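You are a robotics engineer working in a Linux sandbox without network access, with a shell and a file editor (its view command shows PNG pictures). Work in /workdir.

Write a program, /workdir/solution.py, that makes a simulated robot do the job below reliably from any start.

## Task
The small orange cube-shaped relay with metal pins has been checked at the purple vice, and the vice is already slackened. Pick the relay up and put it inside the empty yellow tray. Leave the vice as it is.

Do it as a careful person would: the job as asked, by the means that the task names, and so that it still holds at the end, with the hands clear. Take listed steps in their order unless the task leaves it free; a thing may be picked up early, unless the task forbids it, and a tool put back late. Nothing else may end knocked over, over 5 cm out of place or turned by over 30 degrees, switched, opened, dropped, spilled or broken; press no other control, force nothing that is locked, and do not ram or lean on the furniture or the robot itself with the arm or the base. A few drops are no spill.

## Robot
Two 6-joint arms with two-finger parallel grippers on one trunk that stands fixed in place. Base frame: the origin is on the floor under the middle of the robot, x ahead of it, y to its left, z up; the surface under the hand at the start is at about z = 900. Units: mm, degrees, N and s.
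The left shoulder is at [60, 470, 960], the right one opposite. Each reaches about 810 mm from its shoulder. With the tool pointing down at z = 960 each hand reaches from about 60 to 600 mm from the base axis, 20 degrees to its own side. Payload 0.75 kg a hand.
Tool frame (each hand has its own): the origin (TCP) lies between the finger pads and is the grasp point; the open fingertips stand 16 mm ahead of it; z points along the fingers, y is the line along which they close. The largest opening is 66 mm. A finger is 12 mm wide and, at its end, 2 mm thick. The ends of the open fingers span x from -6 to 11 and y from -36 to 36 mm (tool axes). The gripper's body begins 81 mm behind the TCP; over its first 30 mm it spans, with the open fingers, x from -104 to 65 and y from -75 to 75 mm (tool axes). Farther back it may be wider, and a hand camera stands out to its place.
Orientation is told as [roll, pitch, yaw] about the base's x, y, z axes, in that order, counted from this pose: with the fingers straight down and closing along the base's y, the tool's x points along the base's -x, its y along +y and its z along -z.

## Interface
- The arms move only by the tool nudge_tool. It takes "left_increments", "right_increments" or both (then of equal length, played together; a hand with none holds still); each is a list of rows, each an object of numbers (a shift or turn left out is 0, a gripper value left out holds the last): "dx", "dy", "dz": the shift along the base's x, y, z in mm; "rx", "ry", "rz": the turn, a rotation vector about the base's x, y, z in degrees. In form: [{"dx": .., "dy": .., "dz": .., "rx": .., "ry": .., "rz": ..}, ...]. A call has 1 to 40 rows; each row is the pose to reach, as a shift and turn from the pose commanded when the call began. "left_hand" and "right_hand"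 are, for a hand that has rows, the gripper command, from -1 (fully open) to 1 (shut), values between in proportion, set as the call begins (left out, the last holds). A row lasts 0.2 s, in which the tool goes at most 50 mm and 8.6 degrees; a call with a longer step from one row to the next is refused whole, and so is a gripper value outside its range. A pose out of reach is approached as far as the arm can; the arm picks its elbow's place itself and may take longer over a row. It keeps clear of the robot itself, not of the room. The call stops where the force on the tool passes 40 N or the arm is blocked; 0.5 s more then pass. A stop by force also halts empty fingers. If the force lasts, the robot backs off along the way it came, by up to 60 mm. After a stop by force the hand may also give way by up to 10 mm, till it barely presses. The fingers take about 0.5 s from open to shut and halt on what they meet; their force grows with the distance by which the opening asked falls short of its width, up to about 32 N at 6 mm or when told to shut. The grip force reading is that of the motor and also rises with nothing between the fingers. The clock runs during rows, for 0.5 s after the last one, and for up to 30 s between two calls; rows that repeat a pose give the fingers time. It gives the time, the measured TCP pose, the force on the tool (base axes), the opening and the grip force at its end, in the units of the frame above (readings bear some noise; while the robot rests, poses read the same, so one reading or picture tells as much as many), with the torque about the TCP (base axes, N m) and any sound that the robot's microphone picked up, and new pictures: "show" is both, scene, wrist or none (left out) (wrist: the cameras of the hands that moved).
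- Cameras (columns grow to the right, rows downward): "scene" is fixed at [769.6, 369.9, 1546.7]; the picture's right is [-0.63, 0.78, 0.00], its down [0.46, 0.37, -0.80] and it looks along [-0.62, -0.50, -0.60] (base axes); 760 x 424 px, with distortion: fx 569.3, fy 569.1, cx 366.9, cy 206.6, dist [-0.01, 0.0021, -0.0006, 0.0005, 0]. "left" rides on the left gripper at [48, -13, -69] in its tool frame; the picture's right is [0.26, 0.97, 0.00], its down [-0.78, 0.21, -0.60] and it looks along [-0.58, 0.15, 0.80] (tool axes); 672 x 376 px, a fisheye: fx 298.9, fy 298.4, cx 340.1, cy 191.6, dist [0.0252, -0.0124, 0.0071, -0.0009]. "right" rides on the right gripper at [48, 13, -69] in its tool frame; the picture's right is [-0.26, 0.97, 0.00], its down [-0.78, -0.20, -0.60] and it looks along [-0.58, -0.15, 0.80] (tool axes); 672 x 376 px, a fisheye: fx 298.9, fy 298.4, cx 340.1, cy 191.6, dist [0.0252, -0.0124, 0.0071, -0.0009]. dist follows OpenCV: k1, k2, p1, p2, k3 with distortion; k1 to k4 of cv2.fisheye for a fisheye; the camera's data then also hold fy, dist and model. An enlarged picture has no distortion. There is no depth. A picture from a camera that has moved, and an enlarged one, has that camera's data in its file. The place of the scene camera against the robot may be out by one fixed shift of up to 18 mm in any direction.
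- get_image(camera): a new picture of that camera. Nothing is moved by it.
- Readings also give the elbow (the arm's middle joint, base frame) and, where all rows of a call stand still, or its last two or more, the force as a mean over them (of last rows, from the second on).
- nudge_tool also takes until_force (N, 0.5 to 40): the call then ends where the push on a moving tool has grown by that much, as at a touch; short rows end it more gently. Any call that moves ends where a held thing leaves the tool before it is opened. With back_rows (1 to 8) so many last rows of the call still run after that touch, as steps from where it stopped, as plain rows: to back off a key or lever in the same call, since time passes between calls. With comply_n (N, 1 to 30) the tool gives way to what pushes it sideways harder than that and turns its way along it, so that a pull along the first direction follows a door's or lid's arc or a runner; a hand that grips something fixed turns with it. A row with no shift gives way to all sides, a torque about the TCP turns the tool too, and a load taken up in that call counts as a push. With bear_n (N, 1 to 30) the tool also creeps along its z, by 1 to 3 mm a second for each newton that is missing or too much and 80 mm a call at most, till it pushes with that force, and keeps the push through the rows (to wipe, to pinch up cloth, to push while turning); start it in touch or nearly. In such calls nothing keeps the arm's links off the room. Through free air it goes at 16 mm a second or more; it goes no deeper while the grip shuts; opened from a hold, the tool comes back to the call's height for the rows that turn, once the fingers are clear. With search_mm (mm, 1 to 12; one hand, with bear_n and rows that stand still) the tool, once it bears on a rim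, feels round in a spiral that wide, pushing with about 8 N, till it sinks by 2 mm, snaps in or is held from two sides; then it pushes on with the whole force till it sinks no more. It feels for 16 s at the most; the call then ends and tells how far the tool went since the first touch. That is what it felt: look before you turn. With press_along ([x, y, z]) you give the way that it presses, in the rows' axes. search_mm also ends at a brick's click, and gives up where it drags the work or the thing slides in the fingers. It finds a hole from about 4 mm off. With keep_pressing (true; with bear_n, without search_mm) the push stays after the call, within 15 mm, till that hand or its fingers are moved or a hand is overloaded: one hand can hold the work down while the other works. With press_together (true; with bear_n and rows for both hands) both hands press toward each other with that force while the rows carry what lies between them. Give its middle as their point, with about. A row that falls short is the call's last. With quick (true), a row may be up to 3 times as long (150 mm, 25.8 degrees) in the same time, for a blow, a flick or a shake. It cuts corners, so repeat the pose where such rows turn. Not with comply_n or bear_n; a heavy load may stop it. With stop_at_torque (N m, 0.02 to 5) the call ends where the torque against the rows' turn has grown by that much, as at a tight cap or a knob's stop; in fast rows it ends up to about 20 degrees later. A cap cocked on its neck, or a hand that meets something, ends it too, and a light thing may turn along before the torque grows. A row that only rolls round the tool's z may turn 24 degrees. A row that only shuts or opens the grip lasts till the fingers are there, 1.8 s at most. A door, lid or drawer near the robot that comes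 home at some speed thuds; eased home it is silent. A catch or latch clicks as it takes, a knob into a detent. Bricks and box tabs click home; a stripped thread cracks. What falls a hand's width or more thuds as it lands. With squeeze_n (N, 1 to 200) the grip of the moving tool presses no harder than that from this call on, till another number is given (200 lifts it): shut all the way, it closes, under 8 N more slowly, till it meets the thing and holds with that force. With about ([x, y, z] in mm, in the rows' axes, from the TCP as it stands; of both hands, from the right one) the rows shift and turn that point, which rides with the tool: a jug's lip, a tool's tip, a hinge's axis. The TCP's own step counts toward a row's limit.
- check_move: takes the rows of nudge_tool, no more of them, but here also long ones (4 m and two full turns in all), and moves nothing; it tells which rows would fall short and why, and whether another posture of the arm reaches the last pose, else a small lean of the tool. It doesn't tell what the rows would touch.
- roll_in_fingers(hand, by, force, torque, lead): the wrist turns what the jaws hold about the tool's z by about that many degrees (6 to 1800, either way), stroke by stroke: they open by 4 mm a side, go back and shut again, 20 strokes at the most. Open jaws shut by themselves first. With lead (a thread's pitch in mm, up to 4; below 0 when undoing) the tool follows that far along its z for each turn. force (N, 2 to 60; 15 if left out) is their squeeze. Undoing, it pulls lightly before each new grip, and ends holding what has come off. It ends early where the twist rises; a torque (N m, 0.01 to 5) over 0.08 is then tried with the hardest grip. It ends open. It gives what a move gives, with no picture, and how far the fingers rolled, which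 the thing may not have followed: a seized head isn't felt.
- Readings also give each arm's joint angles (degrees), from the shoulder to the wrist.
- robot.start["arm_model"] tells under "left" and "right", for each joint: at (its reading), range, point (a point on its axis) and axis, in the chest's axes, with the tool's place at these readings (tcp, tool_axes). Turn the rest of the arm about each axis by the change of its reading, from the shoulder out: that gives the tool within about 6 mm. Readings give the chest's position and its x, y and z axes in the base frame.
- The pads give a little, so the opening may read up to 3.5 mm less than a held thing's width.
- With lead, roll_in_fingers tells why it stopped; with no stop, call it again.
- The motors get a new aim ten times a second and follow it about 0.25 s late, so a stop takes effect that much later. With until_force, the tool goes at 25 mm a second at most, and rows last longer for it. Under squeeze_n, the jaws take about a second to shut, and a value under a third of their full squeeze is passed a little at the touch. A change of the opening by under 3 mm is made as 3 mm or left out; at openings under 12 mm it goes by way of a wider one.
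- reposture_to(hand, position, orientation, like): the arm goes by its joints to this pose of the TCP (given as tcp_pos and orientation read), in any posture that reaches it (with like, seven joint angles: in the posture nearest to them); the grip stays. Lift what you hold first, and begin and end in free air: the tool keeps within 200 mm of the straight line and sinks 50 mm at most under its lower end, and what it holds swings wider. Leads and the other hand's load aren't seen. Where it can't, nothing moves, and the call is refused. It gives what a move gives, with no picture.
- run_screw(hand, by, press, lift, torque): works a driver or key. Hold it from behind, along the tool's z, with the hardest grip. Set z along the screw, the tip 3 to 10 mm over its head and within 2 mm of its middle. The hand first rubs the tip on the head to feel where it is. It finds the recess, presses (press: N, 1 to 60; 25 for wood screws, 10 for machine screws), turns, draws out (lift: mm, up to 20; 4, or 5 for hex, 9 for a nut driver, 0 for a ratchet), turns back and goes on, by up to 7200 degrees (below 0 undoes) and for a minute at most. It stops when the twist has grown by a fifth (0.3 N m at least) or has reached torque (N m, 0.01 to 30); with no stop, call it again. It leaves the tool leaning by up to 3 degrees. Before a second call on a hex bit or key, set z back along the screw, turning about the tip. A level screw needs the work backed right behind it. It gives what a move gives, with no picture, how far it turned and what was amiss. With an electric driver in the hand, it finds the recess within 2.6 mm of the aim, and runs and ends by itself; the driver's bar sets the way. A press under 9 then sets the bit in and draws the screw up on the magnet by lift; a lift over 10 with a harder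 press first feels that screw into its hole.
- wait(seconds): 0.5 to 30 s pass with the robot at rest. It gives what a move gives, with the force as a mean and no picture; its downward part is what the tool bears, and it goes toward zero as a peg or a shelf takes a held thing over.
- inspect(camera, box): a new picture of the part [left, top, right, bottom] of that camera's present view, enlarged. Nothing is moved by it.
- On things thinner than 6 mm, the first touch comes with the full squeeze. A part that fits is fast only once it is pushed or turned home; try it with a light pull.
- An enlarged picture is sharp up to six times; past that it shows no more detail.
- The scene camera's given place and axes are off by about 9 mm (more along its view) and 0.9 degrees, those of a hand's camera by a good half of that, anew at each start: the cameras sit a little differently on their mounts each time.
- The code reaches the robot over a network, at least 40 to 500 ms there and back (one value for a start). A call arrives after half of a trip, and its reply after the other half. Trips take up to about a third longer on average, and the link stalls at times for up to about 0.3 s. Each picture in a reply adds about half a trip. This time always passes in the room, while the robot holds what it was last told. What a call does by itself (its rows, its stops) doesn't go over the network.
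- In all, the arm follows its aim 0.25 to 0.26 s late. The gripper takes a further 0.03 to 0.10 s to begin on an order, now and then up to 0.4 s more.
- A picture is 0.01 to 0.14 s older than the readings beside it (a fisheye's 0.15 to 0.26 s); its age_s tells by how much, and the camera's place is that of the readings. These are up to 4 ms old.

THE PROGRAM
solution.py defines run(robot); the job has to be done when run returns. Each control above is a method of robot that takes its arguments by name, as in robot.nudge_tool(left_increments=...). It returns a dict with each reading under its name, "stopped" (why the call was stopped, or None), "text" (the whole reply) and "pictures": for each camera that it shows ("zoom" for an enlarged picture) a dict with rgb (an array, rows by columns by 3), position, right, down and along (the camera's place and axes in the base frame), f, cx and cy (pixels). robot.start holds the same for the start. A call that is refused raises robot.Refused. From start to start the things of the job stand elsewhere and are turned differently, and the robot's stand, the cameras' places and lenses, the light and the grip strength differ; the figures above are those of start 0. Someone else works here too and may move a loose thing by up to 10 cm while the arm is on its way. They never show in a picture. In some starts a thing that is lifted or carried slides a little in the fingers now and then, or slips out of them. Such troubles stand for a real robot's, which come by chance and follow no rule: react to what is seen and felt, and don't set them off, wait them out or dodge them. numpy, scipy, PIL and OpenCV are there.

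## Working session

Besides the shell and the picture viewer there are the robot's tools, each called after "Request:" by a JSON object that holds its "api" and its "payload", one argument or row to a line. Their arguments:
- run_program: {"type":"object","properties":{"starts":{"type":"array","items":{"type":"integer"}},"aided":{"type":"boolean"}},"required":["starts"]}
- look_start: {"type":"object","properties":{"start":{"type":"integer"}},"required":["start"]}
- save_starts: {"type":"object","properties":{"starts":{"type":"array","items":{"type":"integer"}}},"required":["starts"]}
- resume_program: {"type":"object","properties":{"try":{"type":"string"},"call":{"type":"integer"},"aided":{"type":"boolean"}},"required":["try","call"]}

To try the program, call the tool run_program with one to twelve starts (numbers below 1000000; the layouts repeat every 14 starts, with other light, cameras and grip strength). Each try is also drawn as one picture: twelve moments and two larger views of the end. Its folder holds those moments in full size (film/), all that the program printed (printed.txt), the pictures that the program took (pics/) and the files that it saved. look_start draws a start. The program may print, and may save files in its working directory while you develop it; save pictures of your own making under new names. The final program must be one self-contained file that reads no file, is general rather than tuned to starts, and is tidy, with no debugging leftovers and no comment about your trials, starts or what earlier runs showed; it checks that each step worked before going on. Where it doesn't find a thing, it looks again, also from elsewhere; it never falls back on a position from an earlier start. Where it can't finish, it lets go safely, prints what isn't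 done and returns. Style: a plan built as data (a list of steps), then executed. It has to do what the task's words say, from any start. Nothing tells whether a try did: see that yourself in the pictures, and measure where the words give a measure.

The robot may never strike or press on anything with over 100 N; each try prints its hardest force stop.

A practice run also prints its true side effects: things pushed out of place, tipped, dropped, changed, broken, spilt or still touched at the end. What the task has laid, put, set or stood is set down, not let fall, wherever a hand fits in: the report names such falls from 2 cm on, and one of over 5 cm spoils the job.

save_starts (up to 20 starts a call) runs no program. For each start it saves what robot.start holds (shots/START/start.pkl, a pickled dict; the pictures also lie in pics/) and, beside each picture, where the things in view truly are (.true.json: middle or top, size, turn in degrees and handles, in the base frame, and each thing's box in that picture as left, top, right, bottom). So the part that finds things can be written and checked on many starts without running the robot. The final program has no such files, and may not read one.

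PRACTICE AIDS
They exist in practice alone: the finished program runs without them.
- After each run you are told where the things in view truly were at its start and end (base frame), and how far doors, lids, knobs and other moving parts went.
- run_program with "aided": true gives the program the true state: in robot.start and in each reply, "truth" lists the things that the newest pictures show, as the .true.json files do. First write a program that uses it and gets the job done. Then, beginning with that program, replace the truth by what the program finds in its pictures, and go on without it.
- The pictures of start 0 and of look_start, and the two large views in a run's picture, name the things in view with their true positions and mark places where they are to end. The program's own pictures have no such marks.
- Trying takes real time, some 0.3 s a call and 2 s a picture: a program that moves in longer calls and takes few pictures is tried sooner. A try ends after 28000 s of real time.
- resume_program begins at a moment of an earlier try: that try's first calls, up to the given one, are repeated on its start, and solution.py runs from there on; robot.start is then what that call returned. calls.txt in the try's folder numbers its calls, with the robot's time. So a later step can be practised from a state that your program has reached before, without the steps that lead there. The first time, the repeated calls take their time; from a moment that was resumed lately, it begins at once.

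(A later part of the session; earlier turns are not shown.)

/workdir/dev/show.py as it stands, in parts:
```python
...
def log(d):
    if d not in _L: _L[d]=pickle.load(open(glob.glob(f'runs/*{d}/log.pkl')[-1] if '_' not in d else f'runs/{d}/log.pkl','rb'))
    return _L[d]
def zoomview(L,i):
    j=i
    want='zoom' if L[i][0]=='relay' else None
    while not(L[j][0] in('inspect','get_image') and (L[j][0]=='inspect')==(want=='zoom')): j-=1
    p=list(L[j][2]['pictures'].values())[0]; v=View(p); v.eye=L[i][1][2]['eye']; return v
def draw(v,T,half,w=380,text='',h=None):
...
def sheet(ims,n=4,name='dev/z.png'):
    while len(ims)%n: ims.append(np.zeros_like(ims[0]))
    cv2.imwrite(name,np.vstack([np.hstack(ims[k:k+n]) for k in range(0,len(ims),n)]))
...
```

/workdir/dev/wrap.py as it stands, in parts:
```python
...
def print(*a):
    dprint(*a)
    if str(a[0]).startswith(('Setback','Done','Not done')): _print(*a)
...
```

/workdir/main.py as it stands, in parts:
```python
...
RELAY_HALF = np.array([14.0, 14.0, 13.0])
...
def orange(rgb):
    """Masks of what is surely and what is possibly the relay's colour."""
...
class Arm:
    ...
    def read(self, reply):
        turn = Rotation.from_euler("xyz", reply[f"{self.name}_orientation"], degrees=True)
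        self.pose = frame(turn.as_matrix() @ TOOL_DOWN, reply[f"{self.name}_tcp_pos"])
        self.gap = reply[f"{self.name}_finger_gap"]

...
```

Request:
{"api": "run_program", "payload": {
  "starts": [200,214,228,242,46,51,27]
}}

```text
start 200: the program ran to its end; ended at 124 s after 60 calls; force stops 0; side effects: none; picture: runs/017_start200/film.png
truly, at the start (base frame, mm): relay middle [482.0, 30.0, 1064.0], turned -90.0 degrees; yellow parts tray middle [595.0, -257.0, 918.0], turned -65.0 degrees; vice screw bar middle [400.0, 25.0, 952.0], turned to 720.0 degrees (shut 0.0, open 200.0); thread die middle [544.0, 515.0, 904.0], turned -90.0 degrees; drill bit middle [506.0, 630.0, 902.0], turned 6.0 degrees; vice jaw middle [511.0, 25.0, 977.0], slid to 12.0 (shut 0.0, open 80.0); drill bit middle [505.0, 636.0, 902.0], turned 6.0 degrees; drill bit middle [503.0, 643.0, 902.0], turned 6.0 degrees; drill bit middle [502.0, 650.0, 902.0], turned 6.0 degrees; tap wrench middle [587.0, 512.0, 919.0], turned -60.0 degrees; drill bit middle [501.0, 656.0, 902.0], turned 6.0 degrees; drill bit middle [500.0, 663.0, 902.0], turned 6.0 degrees; drill bit middle [499.0, 669.0, 902.0], turned 6.0 degrees; plastic offcut middle [560.0, 631.0, 902.0], turned -122.0 degrees; wide tape roll middle [601.0, 293.0, 946.0], turned -90.0 degrees; bent steel pipe middle [545.0, 199.0, 909.0], turned -90.0 degrees
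truly, at the end (base frame, mm): relay middle [595.0, -253.0, 922.0], turned -163.0 degrees; yellow parts tray middle [595.0, -257.0, 918.0], turned -65.0 degrees; thread die middle [544.0, 515.0, 904.0], turned -90.0 degrees; drill bit middle [506.0, 630.0, 902.0], turned 6.0 degrees; drill bit middle [505.0, 636.0, 902.0], turned 6.0 degrees; drill bit middle [503.0, 643.0, 902.0], turned 6.0 degrees; drill bit middle [502.0, 650.0, 902.0], turned 6.0 degrees
truly, parts that move: vice screw bar turns from 0 (shut) to 200 (open) degrees: 720 at the start, 720 to 720 on the way, 720 at the end; vice jaw slides from 0 (shut) to 80 (open) mm: 12 at the start, 12 to 12 on the way, 12 at the end
Setback: there is no room for this grip
Done: the relay lies in the yellow tray.

start 214: the program ran to its end; ended at 100 s after 56 calls; force stops 0; side effects: none; picture: runs/017_start214/film.png
truly, at the start (base frame, mm): relay middle [482.0, 30.0, 1064.0], turned -90.0 degrees; yellow parts tray middle [595.0, -257.0, 918.0], turned -65.0 degrees; vice screw bar middle [400.0, 25.0, 952.0], turned to 720.0 degrees (shut 0.0, open 200.0); thread die middle [544.0, 515.0, 904.0], turned -90.0 degrees; drill bit middle [506.0, 630.0, 902.0], turned 6.0 degrees; tap wrench middle [587.0, 512.0, 919.0], turned -60.0 degrees; vice jaw middle [511.0, 25.0, 977.0], slid to 12.0 (shut 0.0, open 80.0); plastic offcut middle [560.0, 631.0, 902.0], turned -122.0 degrees; wide tape roll middle [601.0, 293.0, 946.0], turned -90.0 degrees; bent steel pipe middle [545.0, 199.0, 909.0], turned -90.0 degrees; hex nut middle [611.0, 648.0, 909.0], turned 17.0 degrees
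truly, at the end (base frame, mm): relay middle [601.0, -255.0, 922.0], turned -163.0 degrees; yellow parts tray middle [595.0, -257.0, 918.0], turned -65.0 degrees; thread die middle [544.0, 515.0, 904.0], turned -90.0 degrees; drill bit middle [506.0, 630.0, 902.0], turned 6.0 degrees
truly, parts that move: vice screw bar turns from 0 (shut) to 200 (open) degrees: 720 at the start, 720 to 720 on the way, 720 at the end; vice jaw slides from 0 (shut) to 80 (open) mm: 12 at the start, 12 to 12 on the way, 12 at the end
Done: the relay lies in the yellow tray.

start 228: the program ran to its end; ended at 114 s after 53 calls; force stops 0; side effects: none; picture: runs/017_start228/film.png
truly, at the start (base frame, mm): relay middle [482.0, 30.0, 1064.0], turned -90.0 degrees; yellow parts tray middle [595.0, -257.0, 918.0], turned -65.0 degrees; vice screw bar middle [400.0, 25.0, 952.0], turned to 720.0 degrees (shut 0.0, open 200.0); vice jaw middle [511.0, 25.0, 977.0], slid to 12.0 (shut 0.0, open 80.0); thread die middle [544.0, 515.0, 904.0], turned -90.0 degrees; drill bit middle [506.0, 630.0, 902.0], turned 6.0 degrees; drill bit middle [505.0, 636.0, 902.0], turned 6.0 degrees; tap wrench middle [587.0, 512.0, 919.0], turned -60.0 degrees; plastic offcut middle [560.0, 631.0, 902.0], turned -122.0 degrees; wide tape roll middle [601.0, 293.0, 946.0], turned -90.0 degrees; bent steel pipe middle [545.0, 199.0, 909.0], turned -90.0 degrees; hex nut middle [611.0, 648.0, 909.0], turned 17.0 degrees
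truly, at the end (base frame, mm): relay middle [592.0, -256.0, 922.0], turned -163.0 degrees; yellow parts tray middle [595.0, -257.0, 918.0], turned -65.0 degrees; thread die middle [544.0, 515.0, 904.0], turned -90.0 degrees
truly, parts that move: vice screw bar turns from 0 (shut) to 200 (open) degrees: 720 at the start, 720 to 720 on the way, 720 at the end; vice jaw slides from 0 (shut) to 80 (open) mm: 12 at the start, 12 to 12 on the way, 12 at the end
Done: the relay lies in the yellow tray.

start 242: the program ran to its end; ended at 111 s after 59 calls; force stops 0; side effects: none; picture: runs/017_start242/film.png
truly, at the start (base frame, mm): relay middle [482.0, 30.0, 1064.0], turned -90.0 degrees; yellow parts tray middle [595.0, -257.0, 918.0], turned -65.0 degrees; vice screw bar middle [400.0, 25.0, 952.0], turned to 720.0 degrees (shut 0.0, open 200.0); vice jaw middle [511.0, 25.0, 977.0], slid to 12.0 (shut 0.0, open 80.0); thread die middle [544.0, 515.0, 904.0], turned -90.0 degrees; drill bit middle [506.0, 630.0, 902.0], turned 6.0 degrees; drill bit middle [504.0, 636.0, 902.0], turned 6.0 degrees; drill bit middle [503.0, 643.0, 902.0], turned 6.0 degrees; drill bit middle [502.0, 650.0, 902.0], turned 6.0 degrees; tap wrench middle [587.0, 512.0, 919.0], turned -60.0 degrees; drill bit middle [501.0, 656.0, 902.0], turned 6.0 degrees; drill bit middle [500.0, 663.0, 902.0], turned 6.0 degrees; drill bit middle [498.0, 669.0, 902.0], turned 6.0 degrees; plastic offcut middle [560.0, 631.0, 902.0], turned -122.0 degrees; wide tape roll middle [601.0, 293.0, 946.0], turned -90.0 degrees; bent steel pipe middle [545.0, 199.0, 909.0], turned -90.0 degrees
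truly, at the end (base frame, mm): relay middle [599.0, -253.0, 922.0], turned -163.0 degrees; yellow parts tray middle [595.0, -257.0, 918.0], turned -65.0 degrees; thread die middle [544.0, 515.0, 904.0], turned -90.0 degrees; drill bit middle [506.0, 630.0, 902.0], turned 6.0 degrees; drill bit middle [504.0, 636.0, 902.0], turned 6.0 degrees; drill bit middle [503.0, 643.0, 902.0], turned 6.0 degrees; drill bit middle [502.0, 650.0, 902.0], turned 6.0 degrees
truly, parts that move: vice screw bar turns from 0 (shut) to 200 (open) degrees: 720 at the start, 720 to 720 on the way, 720 at the end; vice jaw slides from 0 (shut) to 80 (open) mm: 12 at the start, 12 to 12 on the way, 12 at the end
Setback: there is no room for this grip
Done: the relay lies in the yellow tray.

start 46: the program ran to its end; ended at 131 s after 65 calls; force stops 0; side effects: none; picture: runs/017_start46/film.png
truly, at the start (base frame, mm): relay middle [482.0, 30.0, 1064.0], turned -90.0 degrees; yellow parts tray middle [595.0, -257.0, 918.0], turned -65.0 degrees; vice screw bar middle [400.0, 25.0, 952.0], turned to 720.0 degrees (shut 0.0, open 200.0); vice jaw middle [511.0, 25.0, 977.0], slid to 12.0 (shut 0.0, open 80.0); thread die middle [544.0, 515.0, 904.0], turned -90.0 degrees; tap wrench middle [587.0, 512.0, 919.0], turned -60.0 degrees; plastic offcut middle [560.0, 631.0, 902.0], turned -122.0 degrees; wide tape roll middle [601.0, 293.0, 946.0], turned -90.0 degrees; bent steel pipe middle [545.0, 199.0, 909.0], turned -90.0 degrees; hex nut middle [611.0, 648.0, 909.0], turned 17.0 degrees
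truly, at the end (base frame, mm): relay middle [556.0, -260.0, 922.0], turned 158.0 degrees; yellow parts tray middle [595.0, -257.0, 918.0], turned -65.0 degrees
truly, parts that move: vice screw bar turns from 0 (shut) to 200 (open) degrees: 720 at the start, 720 to 720 on the way, 720 at the end; vice jaw slides from 0 (shut) to 80 (open) mm: 12 at the start, 12 to 12 on the way, 12 at the end
Setback: there is no room for this grip
Done: the relay lies in the yellow tray.

start 51: the program ran to its end; ended at 71 s after 37 calls; force stops 0; side effects: none; picture: runs/017_start51/film.png
truly, at the start (base frame, mm): relay middle [432.0, 580.0, 1064.0], turned -90.0 degrees; yellow parts tray middle [514.0, 390.0, 918.0], turned 19.0 degrees; vice screw bar middle [350.0, 575.0, 952.0], turned to 720.0 degrees (shut 0.0, open 200.0); vice jaw middle [461.0, 575.0, 977.0], slid to 12.0 (shut 0.0, open 80.0)
truly, at the end (base frame, mm): relay middle [509.0, 384.0, 917.0], turned -79.0 degrees; yellow parts tray middle [514.0, 390.0, 918.0], turned 19.0 degrees; vice screw bar middle [350.0, 575.0, 952.0], turned to 720.0 degrees (shut 0.0, open 200.0); vice jaw middle [461.0, 575.0, 977.0], slid to 12.0 (shut 0.0, open 80.0)
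truly, parts that move: vice screw bar turns from 0 (shut) to 200 (open) degrees: 720 at the start, 720 to 720 on the way, 720 at the end; vice jaw slides from 0 (shut) to 80 (open) mm: 12 at the start, 12 to 12 on the way, 12 at the end
Done: the relay lies in the yellow tray.

start 27: the program ran to its end; ended at 115 s after 58 calls; force stops 0; side effects: none; picture: runs/017_start27/film.png
truly, at the start (base frame, mm): relay middle [332.0, 80.0, 1064.0], turned -90.0 degrees; yellow parts tray middle [415.0, -231.0, 918.0], turned -174.0 degrees; wide tape roll middle [451.0, 343.0, 946.0], turned -90.0 degrees; thread die middle [394.0, 565.0, 904.0], turned -90.0 degrees; tap wrench middle [437.0, 562.0, 919.0], turned -60.0 degrees; tin can middle [549.0, 476.0, 967.0], turned -90.0 degrees; welding rod stub middle [544.0, 475.0, 941.0], turned -81.0 degrees; welding rod stub middle [559.0, 477.0, 942.0], turned -85.0 degrees; vice jaw middle [361.0, 75.0, 977.0], slid to 12.0 (shut 0.0, open 80.0); drill bit middle [356.0, 680.0, 902.0], turned 6.0 degrees; drill bit middle [354.0, 686.0, 902.0], turned 6.0 degrees; bent steel pipe middle [395.0, 249.0, 909.0], turned -90.0 degrees; drill bit middle [353.0, 693.0, 902.0], turned 6.0 degrees; vice screw bar middle [250.0, 75.0, 952.0], turned to 720.0 degrees (shut 0.0, open 200.0); drill bit middle [352.0, 700.0, 902.0], turned 6.0 degrees; plastic offcut middle [410.0, 681.0, 902.0], turned -122.0 degrees
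truly, at the end (base frame, mm): relay middle [410.0, -226.0, 922.0], turned -144.0 degrees; yellow parts tray middle [415.0, -231.0, 918.0], turned -174.0 degrees; wide tape roll middle [451.0, 343.0, 946.0], turned -90.0 degrees; tap wrench middle [437.0, 562.0, 919.0], turned -60.0 degrees; tin can middle [549.0, 476.0, 967.0], turned -90.0 degrees; welding rod stub middle [544.0, 475.0, 941.0], turned -81.0 degrees; welding rod stub middle [559.0, 477.0, 942.0], turned -85.0 degrees; steel shim middle [536.0, 580.0, 901.0], turned -66.0 degrees; vice screw bar middle [250.0, 75.0, 952.0], turned to 720.0 degrees (shut 0.0, open 200.0); vice jaw middle [361.0, 75.0, 977.0], slid to 12.0 (shut 0.0, open 80.0); plastic plug middle [478.0, 199.0, 903.0], turned -90.0 degrees
truly, parts that move: vice jaw slides from 0 (shut) to 80 (open) mm: 12 at the start, 12 to 12 on the way, 12 at the end; vice screw bar turns from 0 (shut) to 200 (open) degrees: 720 at the start, 720 to 720 on the way, 720 at the end
Done: the relay lies in the yellow tray.
```

```bash
cd /workdir && for s in 200 242 46; do echo == $s; grep -B5 Setback runs/017_start$s/dev.txt | cut -c1-140; done; echo; sed -n '/Setback/,$p' runs/017_start46/dev.txt | cut -c1-130 | head -70
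```

```text
== 200
close in with the other hand
    t=40.7 r n=20 [466.1, -108.6, 1154.7] [71.2, -30.2, -2.2] F=[-15, -9, -5] gap=26.8,65.9   
      offset [1.5 5.  1.5]
      relay[31] [524.2, 22.0, 1172.5] rot [4.0, -38.2, -84.0] score 0.67
      miss [  67.9  -32.3 -112.9] [-0.6 -5.5 -0.4]
Setback: there is no room for this grip
== 242
close in with the other hand
    t=39.0 r n=20 [445.1, -63.2, 1148.5] [75.3, -34.8, -9.0] F=[-14, -10, -4] gap=26.9,65.9   
      offset [ 3.75 -3.   -0.5 ]
      relay[34] [517.2, 66.0, 1175.8] rot [3.2, -42.6, -82.2] score 0.67
      miss [  67.9  -34.4 -119.2] [-3.5 -3.9  0.3]
Setback: there is no room for this grip
== 46
close in with the other hand
    t=49.3 r n=22 [477.6, -108.1, 1126.4] [84.5, -33.5, -15.6] F=[-14, -8, -1] gap=27.0,66.0   
      offset [ 0.5 -1.   6. ]
      relay[38] [552.6, 24.2, 1170.7] rot [1.6, -45.6, -83.0] score 0.59
      miss [  78.2  -50.  -116. ] [-11.9  -8.3   3.8]
Setback: there is no room for this grip

Setback: there is no room for this grip
move the free hand aside
    t=56.6 r n=22 [254.3, -439.0, 1180.0] [1.2, 1.1, 0.5] F=[2, 0, -9] gap=27.0,66.0   
hold the relay out to the other hand
    t=58.8 l n=7 [430.1, -34.6, 1136.0] [65.5, -55.5, -145.5] F=[17, -15, 2] gap=27.0,66.0   
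      relay[43] [432.7, -40.8, 1131.7] rot [4.3, -46.0, -88.9] score 0.73
      pad in relay [ 1.5 -0.2 -0. ] z [ 0.71  0.01 -0.7 ]
close in with the other hand
    t=64.4 r n=18 [377.6, -146.4, 1162.4] [64.8, -34.1, -2.0] F=[0, -2, 6] gap=27.0,66.0   
      offset [ 0.5  -1.25  6.5 ]
      relay[47] [449.9, -18.9, 1156.7] rot [-2.7, -47.8, -85.2] score 0.69
      miss [  68.8  -26.  -116.2] [-4.5 -6.4 -1.2]
    t=69.5 r n=11 [438.8, -67.5, 1173.5] [57.1, -29.5, 3.8] F=[-16, -10, -9] gap=27.0,66.0   
      relay[51] [451.3, -21.7, 1152.5] rot [0.3, -45.4, -79.5] score 0.61
      miss [  8.5   2.8 -41.3] [ 4.8 -4.5  2.5]
    t=74.9 r n=16 [441.3, -72.0, 1173.7] [58.8, -29.1, 10.1] F=[-16, -11, -9] gap=27.0,66.0   
      relay[55] [449.2, -22.8, 1155.0] rot [0.7, -46.3, -81.9] score 0.68
      miss [  4.6  -2.8 -42.5] [-1.1  2.7 -0.1]
    t=78.4 r n=6 [450.5, -31.4, 1157.8] [58.8, -29.6, 8.7] F=[-17, -14, -8] gap=27.0,66.0   
      relay[59] [450.5, -22.9, 1154.2] rot [-1.1, -46.6, -80.7] score 0.65
      miss [1.3 0.2 0.8] [-1.4 -0.2 -0.4]
take the relay over
    t=81.9 r n=4 [451.9, -31.0, 1158.8] [58.8, -29.7, 8.6] F=[-10, -8, -1] gap=27.0,25.2 {'right_hand': 1.0}  
      pad in relay [-0.9 -1.3  0.2] pins [-1. -0. -0.]
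let go with the first hand
    t=83.6 l n=4 [428.5, -33.3, 1140.3] [66.5, -55.8, -146.2] F=[9, -8, 0] gap=66.0,25.2 {'left_hand': -1.0}  
    t=86.0 l n=8 [410.5, 40.8, 1161.6] [66.7, -55.8, -146.3] F=[13, -13, 4] gap=66.0,25.2   
clear the first hand away
    t=92.9 l n=31 [244.1, 448.1, 1196.9] [1.0, -1.3, -1.1] F=[-4, 0, -11] gap=66.0,25.2   
look at the tray
    t=96.8 r n=16 [497.5, -304.7, 1129.4] [0.7, -10.0, 22.5] F=[-20, -7, -8] gap=66.0,24.9   
      relay[67] [495.7, -305.1, 1111.4] rot [-42.8, -83.0, -61.7] score 0.61
      pad in relay [7.6 2.8 0.3] z [-1.   -0.04 -0.03]
      tray[68] [590.8, -248.8, 918.0] rot [0.0, -0.0, 30.0] score 0.76
bring the relay over the tray
    t=104.0 r n=8 [561.4, -268.4, 1000.8] [0.0, -2.5, 22.5] F=[-29, -13, -4] gap=66.0,24.9   
      relay[72] [556.8, -269.8, 984.3] rot [-45.9, -80.3, -57.0] score 0.67
      pad in relay [ 6.9  3.4 -0. ] z [-1.   -0.07 -0.04]
      tray[73] [590.8, -253.8, 918.0] rot [-0.0, -0.0, 31.3] score 0.78
set the relay down
    t=112.1 r n=11 [555.3, -260.8, 964.1] [-0.7, -0.4, -17.5] F=[6, 2, 6] gap=66.0,24.9   
    t=115.0 r n=11 [555.3, -260.7, 946.9] [-0.6, -0.6, -17.5] F=[7, 2, 9] gap=66.0,24.9 {'bear_n': 3, 'press_along': [0, 0, -1]}  
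    t=117.9 r n=11 [555.5, -260.6, 946.8] [-0.4, -0.9, -17.5] F=[20, 8, 20] gap=66.0,24.9 {'bear_n': 3, 'press_along': [0, 0, -1]}
let go
    t=119.6 r n=4 [555.0, -260.7, 942.6] [-0.6, -0.6, -17.9] F=[2, 1, 6] gap=66.0,45.9 {'right_hand': -0.39393939393939403}  
    t=123.0 r n=13 [550.6, -262.5, 1038.8] [-0.7, -0.3, -18.0] F=[-26, -12, -12] gap=66.0,45.9   
clear the left hand away
clear the right hand away
    t=125.1 r n=7 [492.3, -287.0, 1108.3] [-2.1, 1.3, -18.0] F=[0, 0, -10] gap=66.0,45.9   
    t=128.6 r n=14 [249.8, -442.8, 1200.6] [1.7, -1.7, 0.0] F=[11, 3, 11] gap=66.0,45.9   
see that the relay lies in the tray
      relay[83] [528.5, -258.7, 932.4] rot [2.4, -0.0, -25.1] score 0.68
      tray[85] [561.7, -267.6, 918.0] rot [-0.0, -0.0, 24.6] score 0.68
Done: the relay lies in the yellow tray.
```

Request:
{"api": "run_program", "payload": {
  "starts": [300,301,302,303,304,305,306,307,308,309,310,311]
}}

```text
start 300: the program ran to its end; ended at 111 s after 49 calls; force stops 0; side effects: none; picture: runs/018_start300/film.png
truly, at the start (base frame, mm): relay middle [232.0, 80.0, 1064.0], turned -90.0 degrees; yellow parts tray middle [352.0, -130.0, 918.0], turned -172.0 degrees; tin can middle [449.0, 476.0, 967.0], turned -90.0 degrees; wide tape roll middle [351.0, 343.0, 946.0], turned -90.0 degrees; tap wrench middle [337.0, 562.0, 919.0], turned -60.0 degrees; welding rod stub middle [459.0, 477.0, 942.0], turned -85.0 degrees; thread die middle [294.0, 565.0, 904.0], turned -90.0 degrees; vice jaw middle [261.0, 75.0, 977.0], slid to 12.0 (shut 0.0, open 80.0); steel shim middle [436.0, 580.0, 901.0], turned -66.0 degrees; vice screw bar middle [150.0, 75.0, 952.0], turned to 720.0 degrees (shut 0.0, open 200.0);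 white filler rod middle [480.0, 550.0, 904.0], turned 13.0 degrees; plastic offcut middle [310.0, 681.0, 902.0], turned -122.0 degrees; bent steel pipe middle [295.0, 249.0, 909.0], turned -90.0 degrees; drill bit middle [256.0, 680.0, 902.0], turned 6.0 degrees; drill bit middle [255.0, 686.0, 902.0], turned 6.0 degrees; hex nut middle [361.0, 698.0, 909.0], turned 17.0 degrees
truly, at the end (base frame, mm): relay middle [351.0, -124.0, 922.0], turned -129.0 degrees; yellow parts tray middle [352.0, -130.0, 918.0], turned -172.0 degrees; wide tape roll middle [351.0, 343.0, 946.0], turned -90.0 degrees; tap wrench middle [337.0, 562.0, 919.0], turned -60.0 degrees; tin can middle [449.0, 476.0, 967.0], turned -90.0 degrees; thread die middle [294.0, 565.0, 904.0], turned -90.0 degrees; bent steel pipe middle [295.0, 249.0, 909.0], turned -90.0 degrees; drill bit middle [256.0, 680.0, 902.0], turned 6.0 degrees; long screw middle [295.0, 207.0, 903.0], turned -32.0 degrees; drill bit middle [255.0, 686.0, 902.0], turned 6.0 degrees; plastic offcut middle [310.0, 681.0, 902.0], turned -122.0 degrees; steel pin middle [379.0, 233.0, 905.0], turned 7.0 degrees; drill bit middle [253.0, 693.0, 902.0], turned 6.0 degrees; drill bit middle [252.0, 700.0, 902.0], turned 6.0 degrees; drill bit middle [251.0, 706.0, 902.0], turned 6.0 degrees; drill bit middle [250.0, 713.0, 902.0], turned 6.0 degrees
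truly, parts that move: vice jaw slides from 0 (shut) to 80 (open) mm: 12 at the start, 12 to 12 on the way, 12 at the end; vice screw bar turns from 0 (shut) to 200 (open) degrees: 720 at the start, 720 to 720 on the way, 720 at the end
Done: the relay lies in the yellow tray.

start 301: the program ran to its end; ended at 122 s after 52 calls; force stops 0; side effects: none; picture: runs/018_start301/film.png
truly, at the start (base frame, mm): relay middle [482.0, 130.0, 1064.0], turned -90.0 degrees; yellow parts tray middle [556.0, -90.0, 918.0], turned 20.0 degrees; vice screw bar middle [400.0, 125.0, 952.0], turned to 720.0 degrees (shut 0.0, open 200.0); drill bit middle [506.0, 730.0, 902.0], turned 6.0 degrees; drill bit middle [505.0, 736.0, 902.0], turned 6.0 degrees; drill bit middle [503.0, 743.0, 902.0], turned 6.0 degrees; drill bit middle [502.0, 750.0, 902.0], turned 6.0 degrees; drill bit middle [501.0, 756.0, 902.0], turned 6.0 degrees; drill bit middle [500.0, 763.0, 902.0], turned 6.0 degrees; drill bit middle [499.0, 769.0, 902.0], turned 6.0 degrees; vice jaw middle [511.0, 125.0, 977.0], slid to 12.0 (shut 0.0, open 80.0); thread die middle [544.0, 615.0, 904.0], turned -90.0 degrees; plastic offcut middle [560.0, 731.0, 902.0], turned -122.0 degrees; tap wrench middle [587.0, 612.0, 919.0], turned -60.0 degrees; hex nut middle [611.0, 748.0, 909.0], turned 17.0 degrees
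truly, at the end (base frame, mm): relay middle [558.0, -133.0, 922.0], turned -165.0 degrees; yellow parts tray middle [556.0, -90.0, 918.0], turned 20.0 degrees; vice screw bar middle [400.0, 125.0, 952.0], turned to 720.0 degrees (shut 0.0, open 200.0); wide tape roll middle [601.0, 393.0, 946.0], turned -90.0 degrees; bent steel pipe middle [545.0, 299.0, 909.0], turned -90.0 degrees
truly, parts that move: vice screw bar turns from 0 (shut) to 200 (open) degrees: 720 at the start, 720 to 720 on the way, 720 at the end; vice jaw slides from 0 (shut) to 80 (open) mm: 12 at the start, 12 to 12 on the way, 12 at the end
Done: the relay lies in the yellow tray.

start 302: the program ran to its end; ended at 139 s after 61 calls; force stops 0; side effects: none; picture: runs/018_start302/film.png
truly, at the start (base frame, mm): relay middle [382.0, 130.0, 1064.0], turned -90.0 degrees; yellow parts tray middle [444.0, -93.0, 918.0], turned 91.0 degrees; drill bit middle [406.0, 730.0, 902.0], turned 6.0 degrees; drill bit middle [404.0, 736.0, 902.0], turned 6.0 degrees; drill bit middle [403.0, 743.0, 902.0], turned 6.0 degrees; drill bit middle [402.0, 750.0, 902.0], turned 6.0 degrees; drill bit middle [401.0, 756.0, 902.0], turned 6.0 degrees; drill bit middle [400.0, 763.0, 902.0], turned 6.0 degrees; drill bit middle [398.0, 769.0, 902.0], turned 6.0 degrees; thread die middle [444.0, 615.0, 904.0], turned -90.0 degrees; vice screw bar middle [300.0, 125.0, 952.0], turned to 720.0 degrees (shut 0.0, open 200.0); plastic offcut middle [460.0, 731.0, 902.0], turned -122.0 degrees; tap wrench middle [487.0, 612.0, 919.0], turned -60.0 degrees; vice jaw middle [411.0, 125.0, 977.0], slid to 12.0 (shut 0.0, open 80.0); hex nut middle [511.0, 748.0, 909.0], turned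 17.0 degrees; shallow tin middle [520.0, 756.0, 915.0], turned -90.0 degrees
truly, at the end (base frame, mm): relay middle [446.0, -95.0, 922.0], turned -139.0 degrees; yellow parts tray middle [444.0, -93.0, 918.0], turned 91.0 degrees; vice jaw middle [411.0, 125.0, 977.0], slid to 12.0 (shut 0.0, open 80.0); vice screw bar middle [300.0, 125.0, 952.0], turned to 720.0 degrees (shut 0.0, open 200.0); wide tape roll middle [501.0, 393.0, 946.0], turned -90.0 degrees; centre punch middle [698.0, -150.0, 906.0], turned -10.0 degrees; bent steel pipe middle [445.0, 299.0, 909.0], turned -90.0 degrees; thread die middle [444.0, 615.0, 904.0], turned -90.0 degrees; burred long bolt middle [730.0, -210.0, 906.0], turned 5.0 degrees; tap wrench middle [487.0, 612.0, 919.0], turned -60.0 degrees; long screw middle [445.0, 257.0, 903.0], turned -32.0 degrees; tin can middle [599.0, 526.0, 967.0], turned -90.0 degrees
truly, parts that move: vice screw bar turns from 0 (shut) to 200 (open) degrees: 720 at the start, 720 to 720 on the way, 720 at the end; vice jaw slides from 0 (shut) to 80 (open) mm: 12 at the start, 12 to 12 on the way, 12 at the end
Done: the relay lies in the yellow tray.

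start 303: the program ran to its end; ended at 79 s after 38 calls; force stops 0; side effects: none; picture: runs/018_start303/film.png
truly, at the start (base frame, mm): relay middle [432.0, 580.0, 1064.0], turned -90.0 degrees; yellow parts tray middle [514.0, 390.0, 918.0], turned 19.0 degrees; vice screw bar middle [350.0, 575.0, 952.0], turned to 720.0 degrees (shut 0.0, open 200.0); vice jaw middle [461.0, 575.0, 977.0], slid to 12.0 (shut 0.0, open 80.0)
truly, at the end (base frame, mm): relay middle [503.0, 387.0, 917.0], turned -78.0 degrees; yellow parts tray middle [514.0, 390.0, 918.0], turned 19.0 degrees; vice screw bar middle [350.0, 575.0, 952.0], turned to 720.0 degrees (shut 0.0, open 200.0); vice jaw middle [461.0, 575.0, 977.0], slid to 12.0 (shut 0.0, open 80.0)
truly, parts that move: vice screw bar turns from 0 (shut) to 200 (open) degrees: 720 at the start, 720 to 720 on the way, 720 at the end; vice jaw slides from 0 (shut) to 80 (open) mm: 12 at the start, 12 to 12 on the way, 12 at the end
Done: the relay lies in the yellow tray.

start 304: the program ran to its end; ended at 106 s after 52 calls; force stops 0; side effects: none; picture: runs/018_start304/film.png
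truly, at the start (base frame, mm): relay middle [332.0, 180.0, 1064.0], turned -90.0 degrees; yellow parts tray middle [427.0, -122.0, 918.0], turned 55.0 degrees; vice jaw middle [361.0, 175.0, 977.0], slid to 12.0 (shut 0.0, open 80.0); vice screw bar middle [250.0, 175.0, 952.0], turned to 720.0 degrees (shut 0.0, open 200.0); long screw middle [396.0, 307.0, 903.0], turned -32.0 degrees; bent steel pipe middle [395.0, 349.0, 909.0], turned -90.0 degrees; plastic plug middle [478.0, 299.0, 903.0], turned -90.0 degrees; steel pin middle [479.0, 333.0, 905.0], turned 7.0 degrees; wide tape roll middle [451.0, 443.0, 946.0], turned -90.0 degrees; rubber pad middle [574.0, 376.0, 908.0], turned -72.0 degrees; small pulley middle [645.0, 240.0, 910.0], turned -90.0 degrees
truly, at the end (base frame, mm): relay middle [428.0, -126.0, 922.0], turned -136.0 degrees; yellow parts tray middle [427.0, -122.0, 918.0], turned 55.0 degrees; wide tape roll middle [451.0, 443.0, 946.0], turned -90.0 degrees; bent steel pipe middle [395.0, 349.0, 909.0], turned -90.0 degrees; long screw middle [396.0, 307.0, 903.0], turned -32.0 degrees; vice screw bar middle [250.0, 175.0, 952.0], turned to 720.0 degrees (shut 0.0, open 200.0); vice jaw middle [361.0, 175.0, 977.0], slid to 12.0 (shut 0.0, open 80.0); steel pin middle [479.0, 333.0, 905.0], turned 7.0 degrees; thread die middle [394.0, 665.0, 904.0], turned -90.0 degrees; tap wrench middle [437.0, 662.0, 919.0], turned -60.0 degrees; tin can middle [549.0, 576.0, 967.0], turned -90.0 degrees; rubber pad middle [574.0, 376.0, 908.0], turned -72.0 degrees
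truly, parts that move: vice jaw slides from 0 (shut) to 80 (open) mm: 12 at the start, 12 to 12 on the way, 12 at the end; vice screw bar turns from 0 (shut) to 200 (open) degrees: 720 at the start, 720 to 720 on the way, 720 at the end
Done: the relay lies in the yellow tray.

start 305: the program ran to its end; ended at 104 s after 49 calls; force stops 0; side effects: none; picture: runs/018_start305/film.png
truly, at the start (base frame, mm): relay middle [332.0, 180.0, 1064.0], turned -90.0 degrees; yellow parts tray middle [452.0, -132.0, 918.0], turned -45.0 degrees; vice jaw middle [361.0, 175.0, 977.0], slid to 12.0 (shut 0.0, open 80.0); vice screw bar middle [250.0, 175.0, 952.0], turned to 720.0 degrees (shut 0.0, open 200.0); bent steel pipe middle [395.0, 349.0, 909.0], turned -90.0 degrees; plastic plug middle [478.0, 299.0, 903.0], turned -90.0 degrees; steel pin middle [479.0, 333.0, 905.0], turned 7.0 degrees; wide tape roll middle [451.0, 443.0, 946.0], turned -90.0 degrees
truly, at the end (base frame, mm): relay middle [458.0, -128.0, 922.0], turned -141.0 degrees; yellow parts tray middle [452.0, -132.0, 918.0], turned -45.0 degrees; wide tape roll middle [451.0, 443.0, 946.0], turned -90.0 degrees; bent steel pipe middle [395.0, 349.0, 909.0], turned -90.0 degrees; vice screw bar middle [250.0, 175.0, 952.0], turned to 720.0 degrees (shut 0.0, open 200.0); vice jaw middle [361.0, 175.0, 977.0], slid to 12.0 (shut 0.0, open 80.0); steel pin middle [479.0, 333.0, 905.0], turned 7.0 degrees; thread die middle [394.0, 665.0, 904.0], turned -90.0 degrees; tap wrench middle [437.0, 662.0, 919.0], turned -60.0 degrees; plastic plug middle [478.0, 299.0, 903.0], turned -90.0 degrees; tin can middle [549.0, 576.0, 967.0], turned -90.0 degrees; rubber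 pad middle [574.0, 376.0, 908.0], turned -72.0 degrees
truly, parts that move: vice jaw slides from 0 (shut) to 80 (open) mm: 12 at the start, 12 to 12 on the way, 12 at the end; vice screw bar turns from 0 (shut) to 200 (open) degrees: 720 at the start, 720 to 720 on the way, 720 at the end
Done: the relay lies in the yellow tray.

start 306: the program ran to its end; ended at 113 s after 49 calls; force stops 0; side effects: none; picture: runs/018_start306/film.png
truly, at the start (base frame, mm): relay middle [482.0, 130.0, 1064.0], turned -90.0 degrees; yellow parts tray middle [592.0, -157.0, 918.0], turned 130.0 degrees; vice screw bar middle [400.0, 125.0, 952.0], turned to 720.0 degrees (shut 0.0, open 200.0); drill bit middle [506.0, 730.0, 902.0], turned 6.0 degrees; drill bit middle [505.0, 736.0, 902.0], turned 6.0 degrees; drill bit middle [503.0, 743.0, 902.0], turned 6.0 degrees; drill bit middle [502.0, 750.0, 902.0], turned 6.0 degrees; drill bit middle [501.0, 756.0, 902.0], turned 6.0 degrees; drill bit middle [500.0, 763.0, 902.0], turned 6.0 degrees; drill bit middle [499.0, 769.0, 902.0], turned 6.0 degrees; thread die middle [544.0, 615.0, 904.0], turned -90.0 degrees; plastic offcut middle [560.0, 731.0, 902.0], turned -122.0 degrees; vice jaw middle [511.0, 125.0, 977.0], slid to 12.0 (shut 0.0, open 80.0); tap wrench middle [587.0, 612.0, 919.0], turned -60.0 degrees; hex nut middle [611.0, 748.0, 909.0], turned 17.0 degrees; shallow tin middle [620.0, 756.0, 915.0], turned -90.0 degrees
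truly, at the end (base frame, mm): relay middle [566.0, -175.0, 922.0], turned -149.0 degrees; yellow parts tray middle [592.0, -157.0, 918.0], turned 130.0 degrees; vice screw bar middle [400.0, 125.0, 952.0], turned to 720.0 degrees (shut 0.0, open 200.0); wide tape roll middle [601.0, 393.0, 946.0], turned -90.0 degrees; bent steel pipe middle [545.0, 299.0, 909.0], turned -90.0 degrees
truly, parts that move: vice screw bar turns from 0 (shut) to 200 (open) degrees: 720 at the start, 720 to 720 on the way, 720 at the end; vice jaw slides from 0 (shut) to 80 (open) mm: 12 at the start, 12 to 12 on the way, 12 at the end
Done: the relay lies in the yellow tray.

start 307: the program ran to its end; ended at 191 s after 91 calls; force stops 0; side effects: none; picture: runs/018_start307/film.png
truly, at the start (base frame, mm): relay middle [332.0, 80.0, 1064.0], turned -90.0 degrees; yellow parts tray middle [415.0, -231.0, 918.0], turned -174.0 degrees; wide tape roll middle [451.0, 343.0, 946.0], turned -90.0 degrees; thread die middle [394.0, 565.0, 904.0], turned -90.0 degrees; tap wrench middle [437.0, 562.0, 919.0], turned -60.0 degrees; tin can middle [549.0, 476.0, 967.0], turned -90.0 degrees; vice jaw middle [361.0, 75.0, 977.0], slid to 12.0 (shut 0.0, open 80.0); vice screw bar middle [250.0, 75.0, 952.0], turned to 720.0 degrees (shut 0.0, open 200.0); drill bit middle [356.0, 680.0, 902.0], turned 6.0 degrees; drill bit middle [354.0, 686.0, 902.0], turned 6.0 degrees; bent steel pipe middle [395.0, 249.0, 909.0], turned -90.0 degrees; drill bit middle [353.0, 693.0, 902.0], turned 6.0 degrees; drill bit middle [352.0, 700.0, 902.0], turned 6.0 degrees; plastic offcut middle [410.0, 681.0, 902.0], turned -122.0 degrees; drill bit middle [351.0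, 706.0, 902.0], turned 6.0 degrees; drill bit middle [350.0, 713.0, 902.0], turned 6.0 degrees
truly, at the end (base frame, mm): relay middle [411.0, -224.0, 922.0], turned -143.0 degrees; yellow parts tray middle [415.0, -231.0, 918.0], turned -174.0 degrees; wide tape roll middle [451.0, 343.0, 946.0], turned -90.0 degrees; thread die middle [394.0, 565.0, 904.0], turned -90.0 degrees; tap wrench middle [437.0, 562.0, 919.0], turned -60.0 degrees; bent steel pipe middle [395.0, 249.0, 909.0], turned -90.0 degrees; tin can middle [549.0, 476.0, 967.0], turned -90.0 degrees; drill bit middle [356.0, 680.0, 902.0], turned 6.0 degrees; drill bit middle [354.0, 686.0, 902.0], turned 6.0 degrees; drill bit middle [353.0, 693.0, 902.0], turned 6.0 degrees; long screw middle [395.0, 207.0, 903.0], turned -32.0 degrees; drill bit middle [352.0, 700.0, 902.0], turned 6.0 degrees; drill bit middle [351.0, 706.0, 902.0], turned 6.0 degrees; drill bit middle [350.0, 713.0, 902.0], turned 6.0 degrees; plastic offcut middle [410.0, 681.0, 902.0], turned -122.0 degrees; drill bit middle [348.0, 719.0, 902.0], turned 6.0 degrees
truly, parts that move: vice jaw slides from 0 (shut) to 80 (open) mm: 12 at the start, 12 to 12 on the way, 12 at the end; vice screw bar turns from 0 (shut) to 200 (open) degrees: 720 at the start, 720 to 720 on the way, 720 at the end
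Setback: the right camera cannot make out the relay
Setback: the right camera cannot make out the relay
Done: the relay lies in the yellow tray.

start 308: the program ran to its end; ended at 69 s after 32 calls; force stops 0; side effects: none; picture: runs/018_start308/film.png
truly, at the start (base frame, mm): relay middle [282.0, 230.0, 1064.0], turned -90.0 degrees; yellow parts tray middle [402.0, -33.0, 918.0], turned -85.0 degrees; vice jaw middle [311.0, 225.0, 977.0], slid to 12.0 (shut 0.0, open 80.0); vice screw bar middle [200.0, 225.0, 952.0], turned to 720.0 degrees (shut 0.0, open 200.0); long screw middle [345.0, 357.0, 903.0], turned -32.0 degrees; bent steel pipe middle [345.0, 399.0, 909.0], turned -90.0 degrees; plastic plug middle [428.0, 349.0, 903.0], turned -90.0 degrees; steel pin middle [429.0, 383.0, 905.0], turned 7.0 degrees; wide tape roll middle [401.0, 493.0, 946.0], turned -90.0 degrees; small pulley middle [595.0, 290.0, 910.0], turned -90.0 degrees; rubber pad middle [524.0, 426.0, 908.0], turned -72.0 degrees; cracked cart bracket middle [630.0, -299.0, 919.0], turned -82.0 degrees
truly, at the end (base frame, mm): relay middle [401.0, -32.0, 917.0], turned -145.0 degrees; yellow parts tray middle [402.0, -33.0, 918.0], turned -85.0 degrees; vice jaw middle [311.0, 225.0, 977.0], slid to 12.0 (shut 0.0, open 80.0); vice screw bar middle [200.0, 225.0, 952.0], turned to 720.0 degrees (shut 0.0, open 200.0); cracked cart bracket middle [630.0, -299.0, 919.0], turned -82.0 degrees
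truly, parts that move: vice jaw slides from 0 (shut) to 80 (open) mm: 12 at the start, 12 to 12 on the way, 12 at the end; vice screw bar turns from 0 (shut) to 200 (open) degrees: 720 at the start, 720 to 720 on the way, 720 at the end
Done: the relay lies in the yellow tray.

start 309: the program ran to its end; ended at 68 s after 33 calls; force stops 0; side effects: none; picture: runs/018_start309/film.png
truly, at the start (base frame, mm): relay middle [232.0, 180.0, 1064.0], turned -90.0 degrees; yellow parts tray middle [360.0, -34.0, 918.0], turned 11.0 degrees; vice jaw middle [261.0, 175.0, 977.0], slid to 12.0 (shut 0.0, open 80.0); vice screw bar middle [150.0, 175.0, 952.0], turned to 720.0 degrees (shut 0.0, open 200.0); long screw middle [295.0, 307.0, 903.0], turned -32.0 degrees; plastic plug middle [378.0, 299.0, 903.0], turned -90.0 degrees; bent steel pipe middle [295.0, 349.0, 909.0], turned -90.0 degrees; steel pin middle [379.0, 333.0, 905.0], turned 7.0 degrees; wide tape roll middle [351.0, 443.0, 946.0], turned -90.0 degrees; rubber pad middle [474.0, 376.0, 908.0], turned -72.0 degrees; small pulley middle [545.0, 240.0, 910.0], turned -90.0 degrees; cracked cart bracket middle [580.0, -349.0, 919.0], turned -82.0 degrees; plastic pipe stub middle [576.0, 328.0, 910.0], turned -106.0 degrees; ball bearing middle [610.0, 228.0, 906.0], turned -90.0 degrees
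truly, at the end (base frame, mm): relay middle [381.0, -30.0, 917.0], turned -106.0 degrees; yellow parts tray middle [360.0, -34.0, 918.0], turned 11.0 degrees; wide tape roll middle [351.0, 443.0, 946.0], turned -90.0 degrees; bent steel pipe middle [295.0, 349.0, 909.0], turned -90.0 degrees; tin can middle [449.0, 576.0, 967.0], turned -90.0 degrees; steel pin middle [379.0, 333.0, 905.0], turned 7.0 degrees; vice jaw middle [261.0, 175.0, 977.0], slid to 12.0 (shut 0.0, open 80.0); tap wrench middle [337.0, 662.0, 919.0], turned -60.0 degrees; thread die middle [294.0, 665.0, 904.0], turned -90.0 degrees; rubber pad middle [474.0, 376.0, 908.0], turned -72.0 degrees; vice screw bar middle [150.0, 175.0, 952.0], turned to 720.0 degrees (shut 0.0, open 200.0); cracked cart bracket middle [580.0, -349.0, 919.0], turned -82.0 degrees; white filler rod middle [480.0, 650.0, 904.0], turned 13.0 degrees; pump oil can middle [633.0, 474.0, 954.0], turned 48.0 degrees; wood offcut middle [566.0, 518.0, 914.0], turned 48.0 degrees; drill bit middle [256.0, 780.0, 902.0], turned 6.0 degrees
truly, parts that move: vice jaw slides from 0 (shut) to 80 (open) mm: 12 at the start, 12 to 12 on the way, 12 at the end; vice screw bar turns from 0 (shut) to 200 (open) degrees: 720 at the start, 720 to 720 on the way, 720 at the end
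Done: the relay lies in the yellow tray.

start 310: the program ran to its end; ended at 66 s after 33 calls; force stops 0; side effects: none; picture: runs/018_start310/film.png
truly, at the start (base frame, mm): relay middle [282.0, 230.0, 1064.0], turned -90.0 degrees; yellow parts tray middle [366.0, -98.0, 918.0], turned -9.0 degrees; vice jaw middle [311.0, 225.0, 977.0], slid to 12.0 (shut 0.0, open 80.0); vice screw bar middle [200.0, 225.0, 952.0], turned to 720.0 degrees (shut 0.0, open 200.0); long screw middle [345.0, 357.0, 903.0], turned -32.0 degrees; bent steel pipe middle [345.0, 399.0, 909.0], turned -90.0 degrees; plastic plug middle [428.0, 349.0, 903.0], turned -90.0 degrees; steel pin middle [429.0, 383.0, 905.0], turned 7.0 degrees; wide tape roll middle [401.0, 493.0, 946.0], turned -90.0 degrees; small pulley middle [595.0, 290.0, 910.0], turned -90.0 degrees; rubber pad middle [524.0, 426.0, 908.0], turned -72.0 degrees; nail middle [591.0, 337.0, 902.0], turned 74.0 degrees; cracked cart bracket middle [630.0, -299.0, 919.0], turned -82.0 degrees
truly, at the end (base frame, mm): relay middle [369.0, -86.0, 917.0], turned 173.0 degrees; yellow parts tray middle [366.0, -98.0, 918.0], turned -9.0 degrees; wide tape roll middle [401.0, 493.0, 946.0], turned -90.0 degrees; bent steel pipe middle [345.0, 399.0, 909.0], turned -90.0 degrees; vice jaw middle [311.0, 225.0, 977.0], slid to 12.0 (shut 0.0, open 80.0); long screw middle [345.0, 357.0, 903.0], turned -32.0 degrees; vice screw bar middle [200.0, 225.0, 952.0], turned to 720.0 degrees (shut 0.0, open 200.0); steel pin middle [429.0, 383.0, 905.0], turned 7.0 degrees; plastic plug middle [428.0, 349.0, 903.0], turned -90.0 degrees; rubber pad middle [524.0, 426.0, 908.0], turned -72.0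 degrees; cracked cart bracket middle [630.0, -299.0, 919.0], turned -82.0 degrees
truly, parts that move: vice jaw slides from 0 (shut) to 80 (open) mm: 12 at the start, 12 to 12 on the way, 12 at the end; vice screw bar turns from 0 (shut) to 200 (open) degrees: 720 at the start, 720 to 720 on the way, 720 at the end
Done: the relay lies in the yellow tray.

start 311: the program ran to its end; ended at 104 s after 50 calls; force stops 0; side effects: none; picture: runs/018_start311/film.png
truly, at the start (base frame, mm): relay middle [432.0, 180.0, 1064.0], turned -90.0 degrees; yellow parts tray middle [532.0, -30.0, 918.0], turned 137.0 degrees; vice screw bar middle [350.0, 175.0, 952.0], turned to 720.0 degrees (shut 0.0, open 200.0); vice jaw middle [461.0, 175.0, 977.0], slid to 12.0 (shut 0.0, open 80.0); long screw middle [496.0, 307.0, 903.0], turned -32.0 degrees; bent steel pipe middle [495.0, 349.0, 909.0], turned -90.0 degrees; plastic plug middle [578.0, 299.0, 903.0], turned -90.0 degrees
truly, at the end (base frame, mm): relay middle [505.0, -56.0, 922.0], turned -136.0 degrees; yellow parts tray middle [532.0, -30.0, 918.0], turned 137.0 degrees; vice screw bar middle [350.0, 175.0, 952.0], turned to 720.0 degrees (shut 0.0, open 200.0); bent steel pipe middle [495.0, 349.0, 909.0], turned -90.0 degrees; wide tape roll middle [551.0, 443.0, 946.0], turned -90.0 degrees; long screw middle [496.0, 307.0, 903.0], turned -32.0 degrees; vice jaw middle [461.0, 175.0, 977.0], slid to 12.0 (shut 0.0, open 80.0); thread die middle [494.0, 665.0, 904.0], turned -90.0 degrees
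truly, parts that move: vice screw bar turns from 0 (shut) to 200 (open) degrees: 720 at the start, 720 to 720 on the way, 720 at the end; vice jaw slides from 0 (shut) to 80 (open) mm: 12 at the start, 12 to 12 on the way, 12 at the end
Done: the relay lies in the yellow tray.
```

```bash
cd /workdir && grep -B4 Setback runs/018_start307/dev.txt | cut -c1-140; python3 - <<'E'
import sys,re; sys.argv=['x']
exec(open('dev/show.py').read().split("if __name__")[0])
L=log('018_start307'); ims=[]
for i,(n,kw,r) in enumerate(L):
    if n=='relay' and r is None:
        v=zoomview(L,i); ims.append(draw(v,kw[3] and kw[3][1],RELAY_HALF,text=f'{i} {kw[3] and round(kw[3][0],2)}'))
        s,p=orange(v.rgb); im=v.rgb.copy(); im[p]=(0,160,0); im[s&p]=(0,255,0); v.rgb=im; ims.append(draw(v,None,RELAY_HALF))
if ims: sheet(ims[:8],4)
print(len(ims))
E
```

```text
      relay[40] [442.2, 7.1, 1159.9] rot [0.3, -41.6, -83.4] score 0.49
      miss [  4.2  -3.  -39.5] [-0.6 -3.2 -1.7]
    t=65.5 r n=6 [443.2, -3.6, 1161.6] [68.0, -31.7, -5.6] F=[-13, -11, -6] gap=26.9,65.9   
      relay[44] None score 0.40
Setback: the right camera cannot make out the relay
--
      relay[63] [422.8, -32.8, 1166.8] rot [-2.7, -42.2, -86.9] score 0.48
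      miss [  4.5  -0.7 -39.2] [-2.8 -2.3 -1.1]
    t=99.8 r n=6 [424.6, -42.5, 1170.3] [62.9, -27.9, 0.8] F=[-8, -8, -3] gap=26.9,65.9   
      relay[67] None score 0.39
Setback: the right camera cannot make out the relay
4
```

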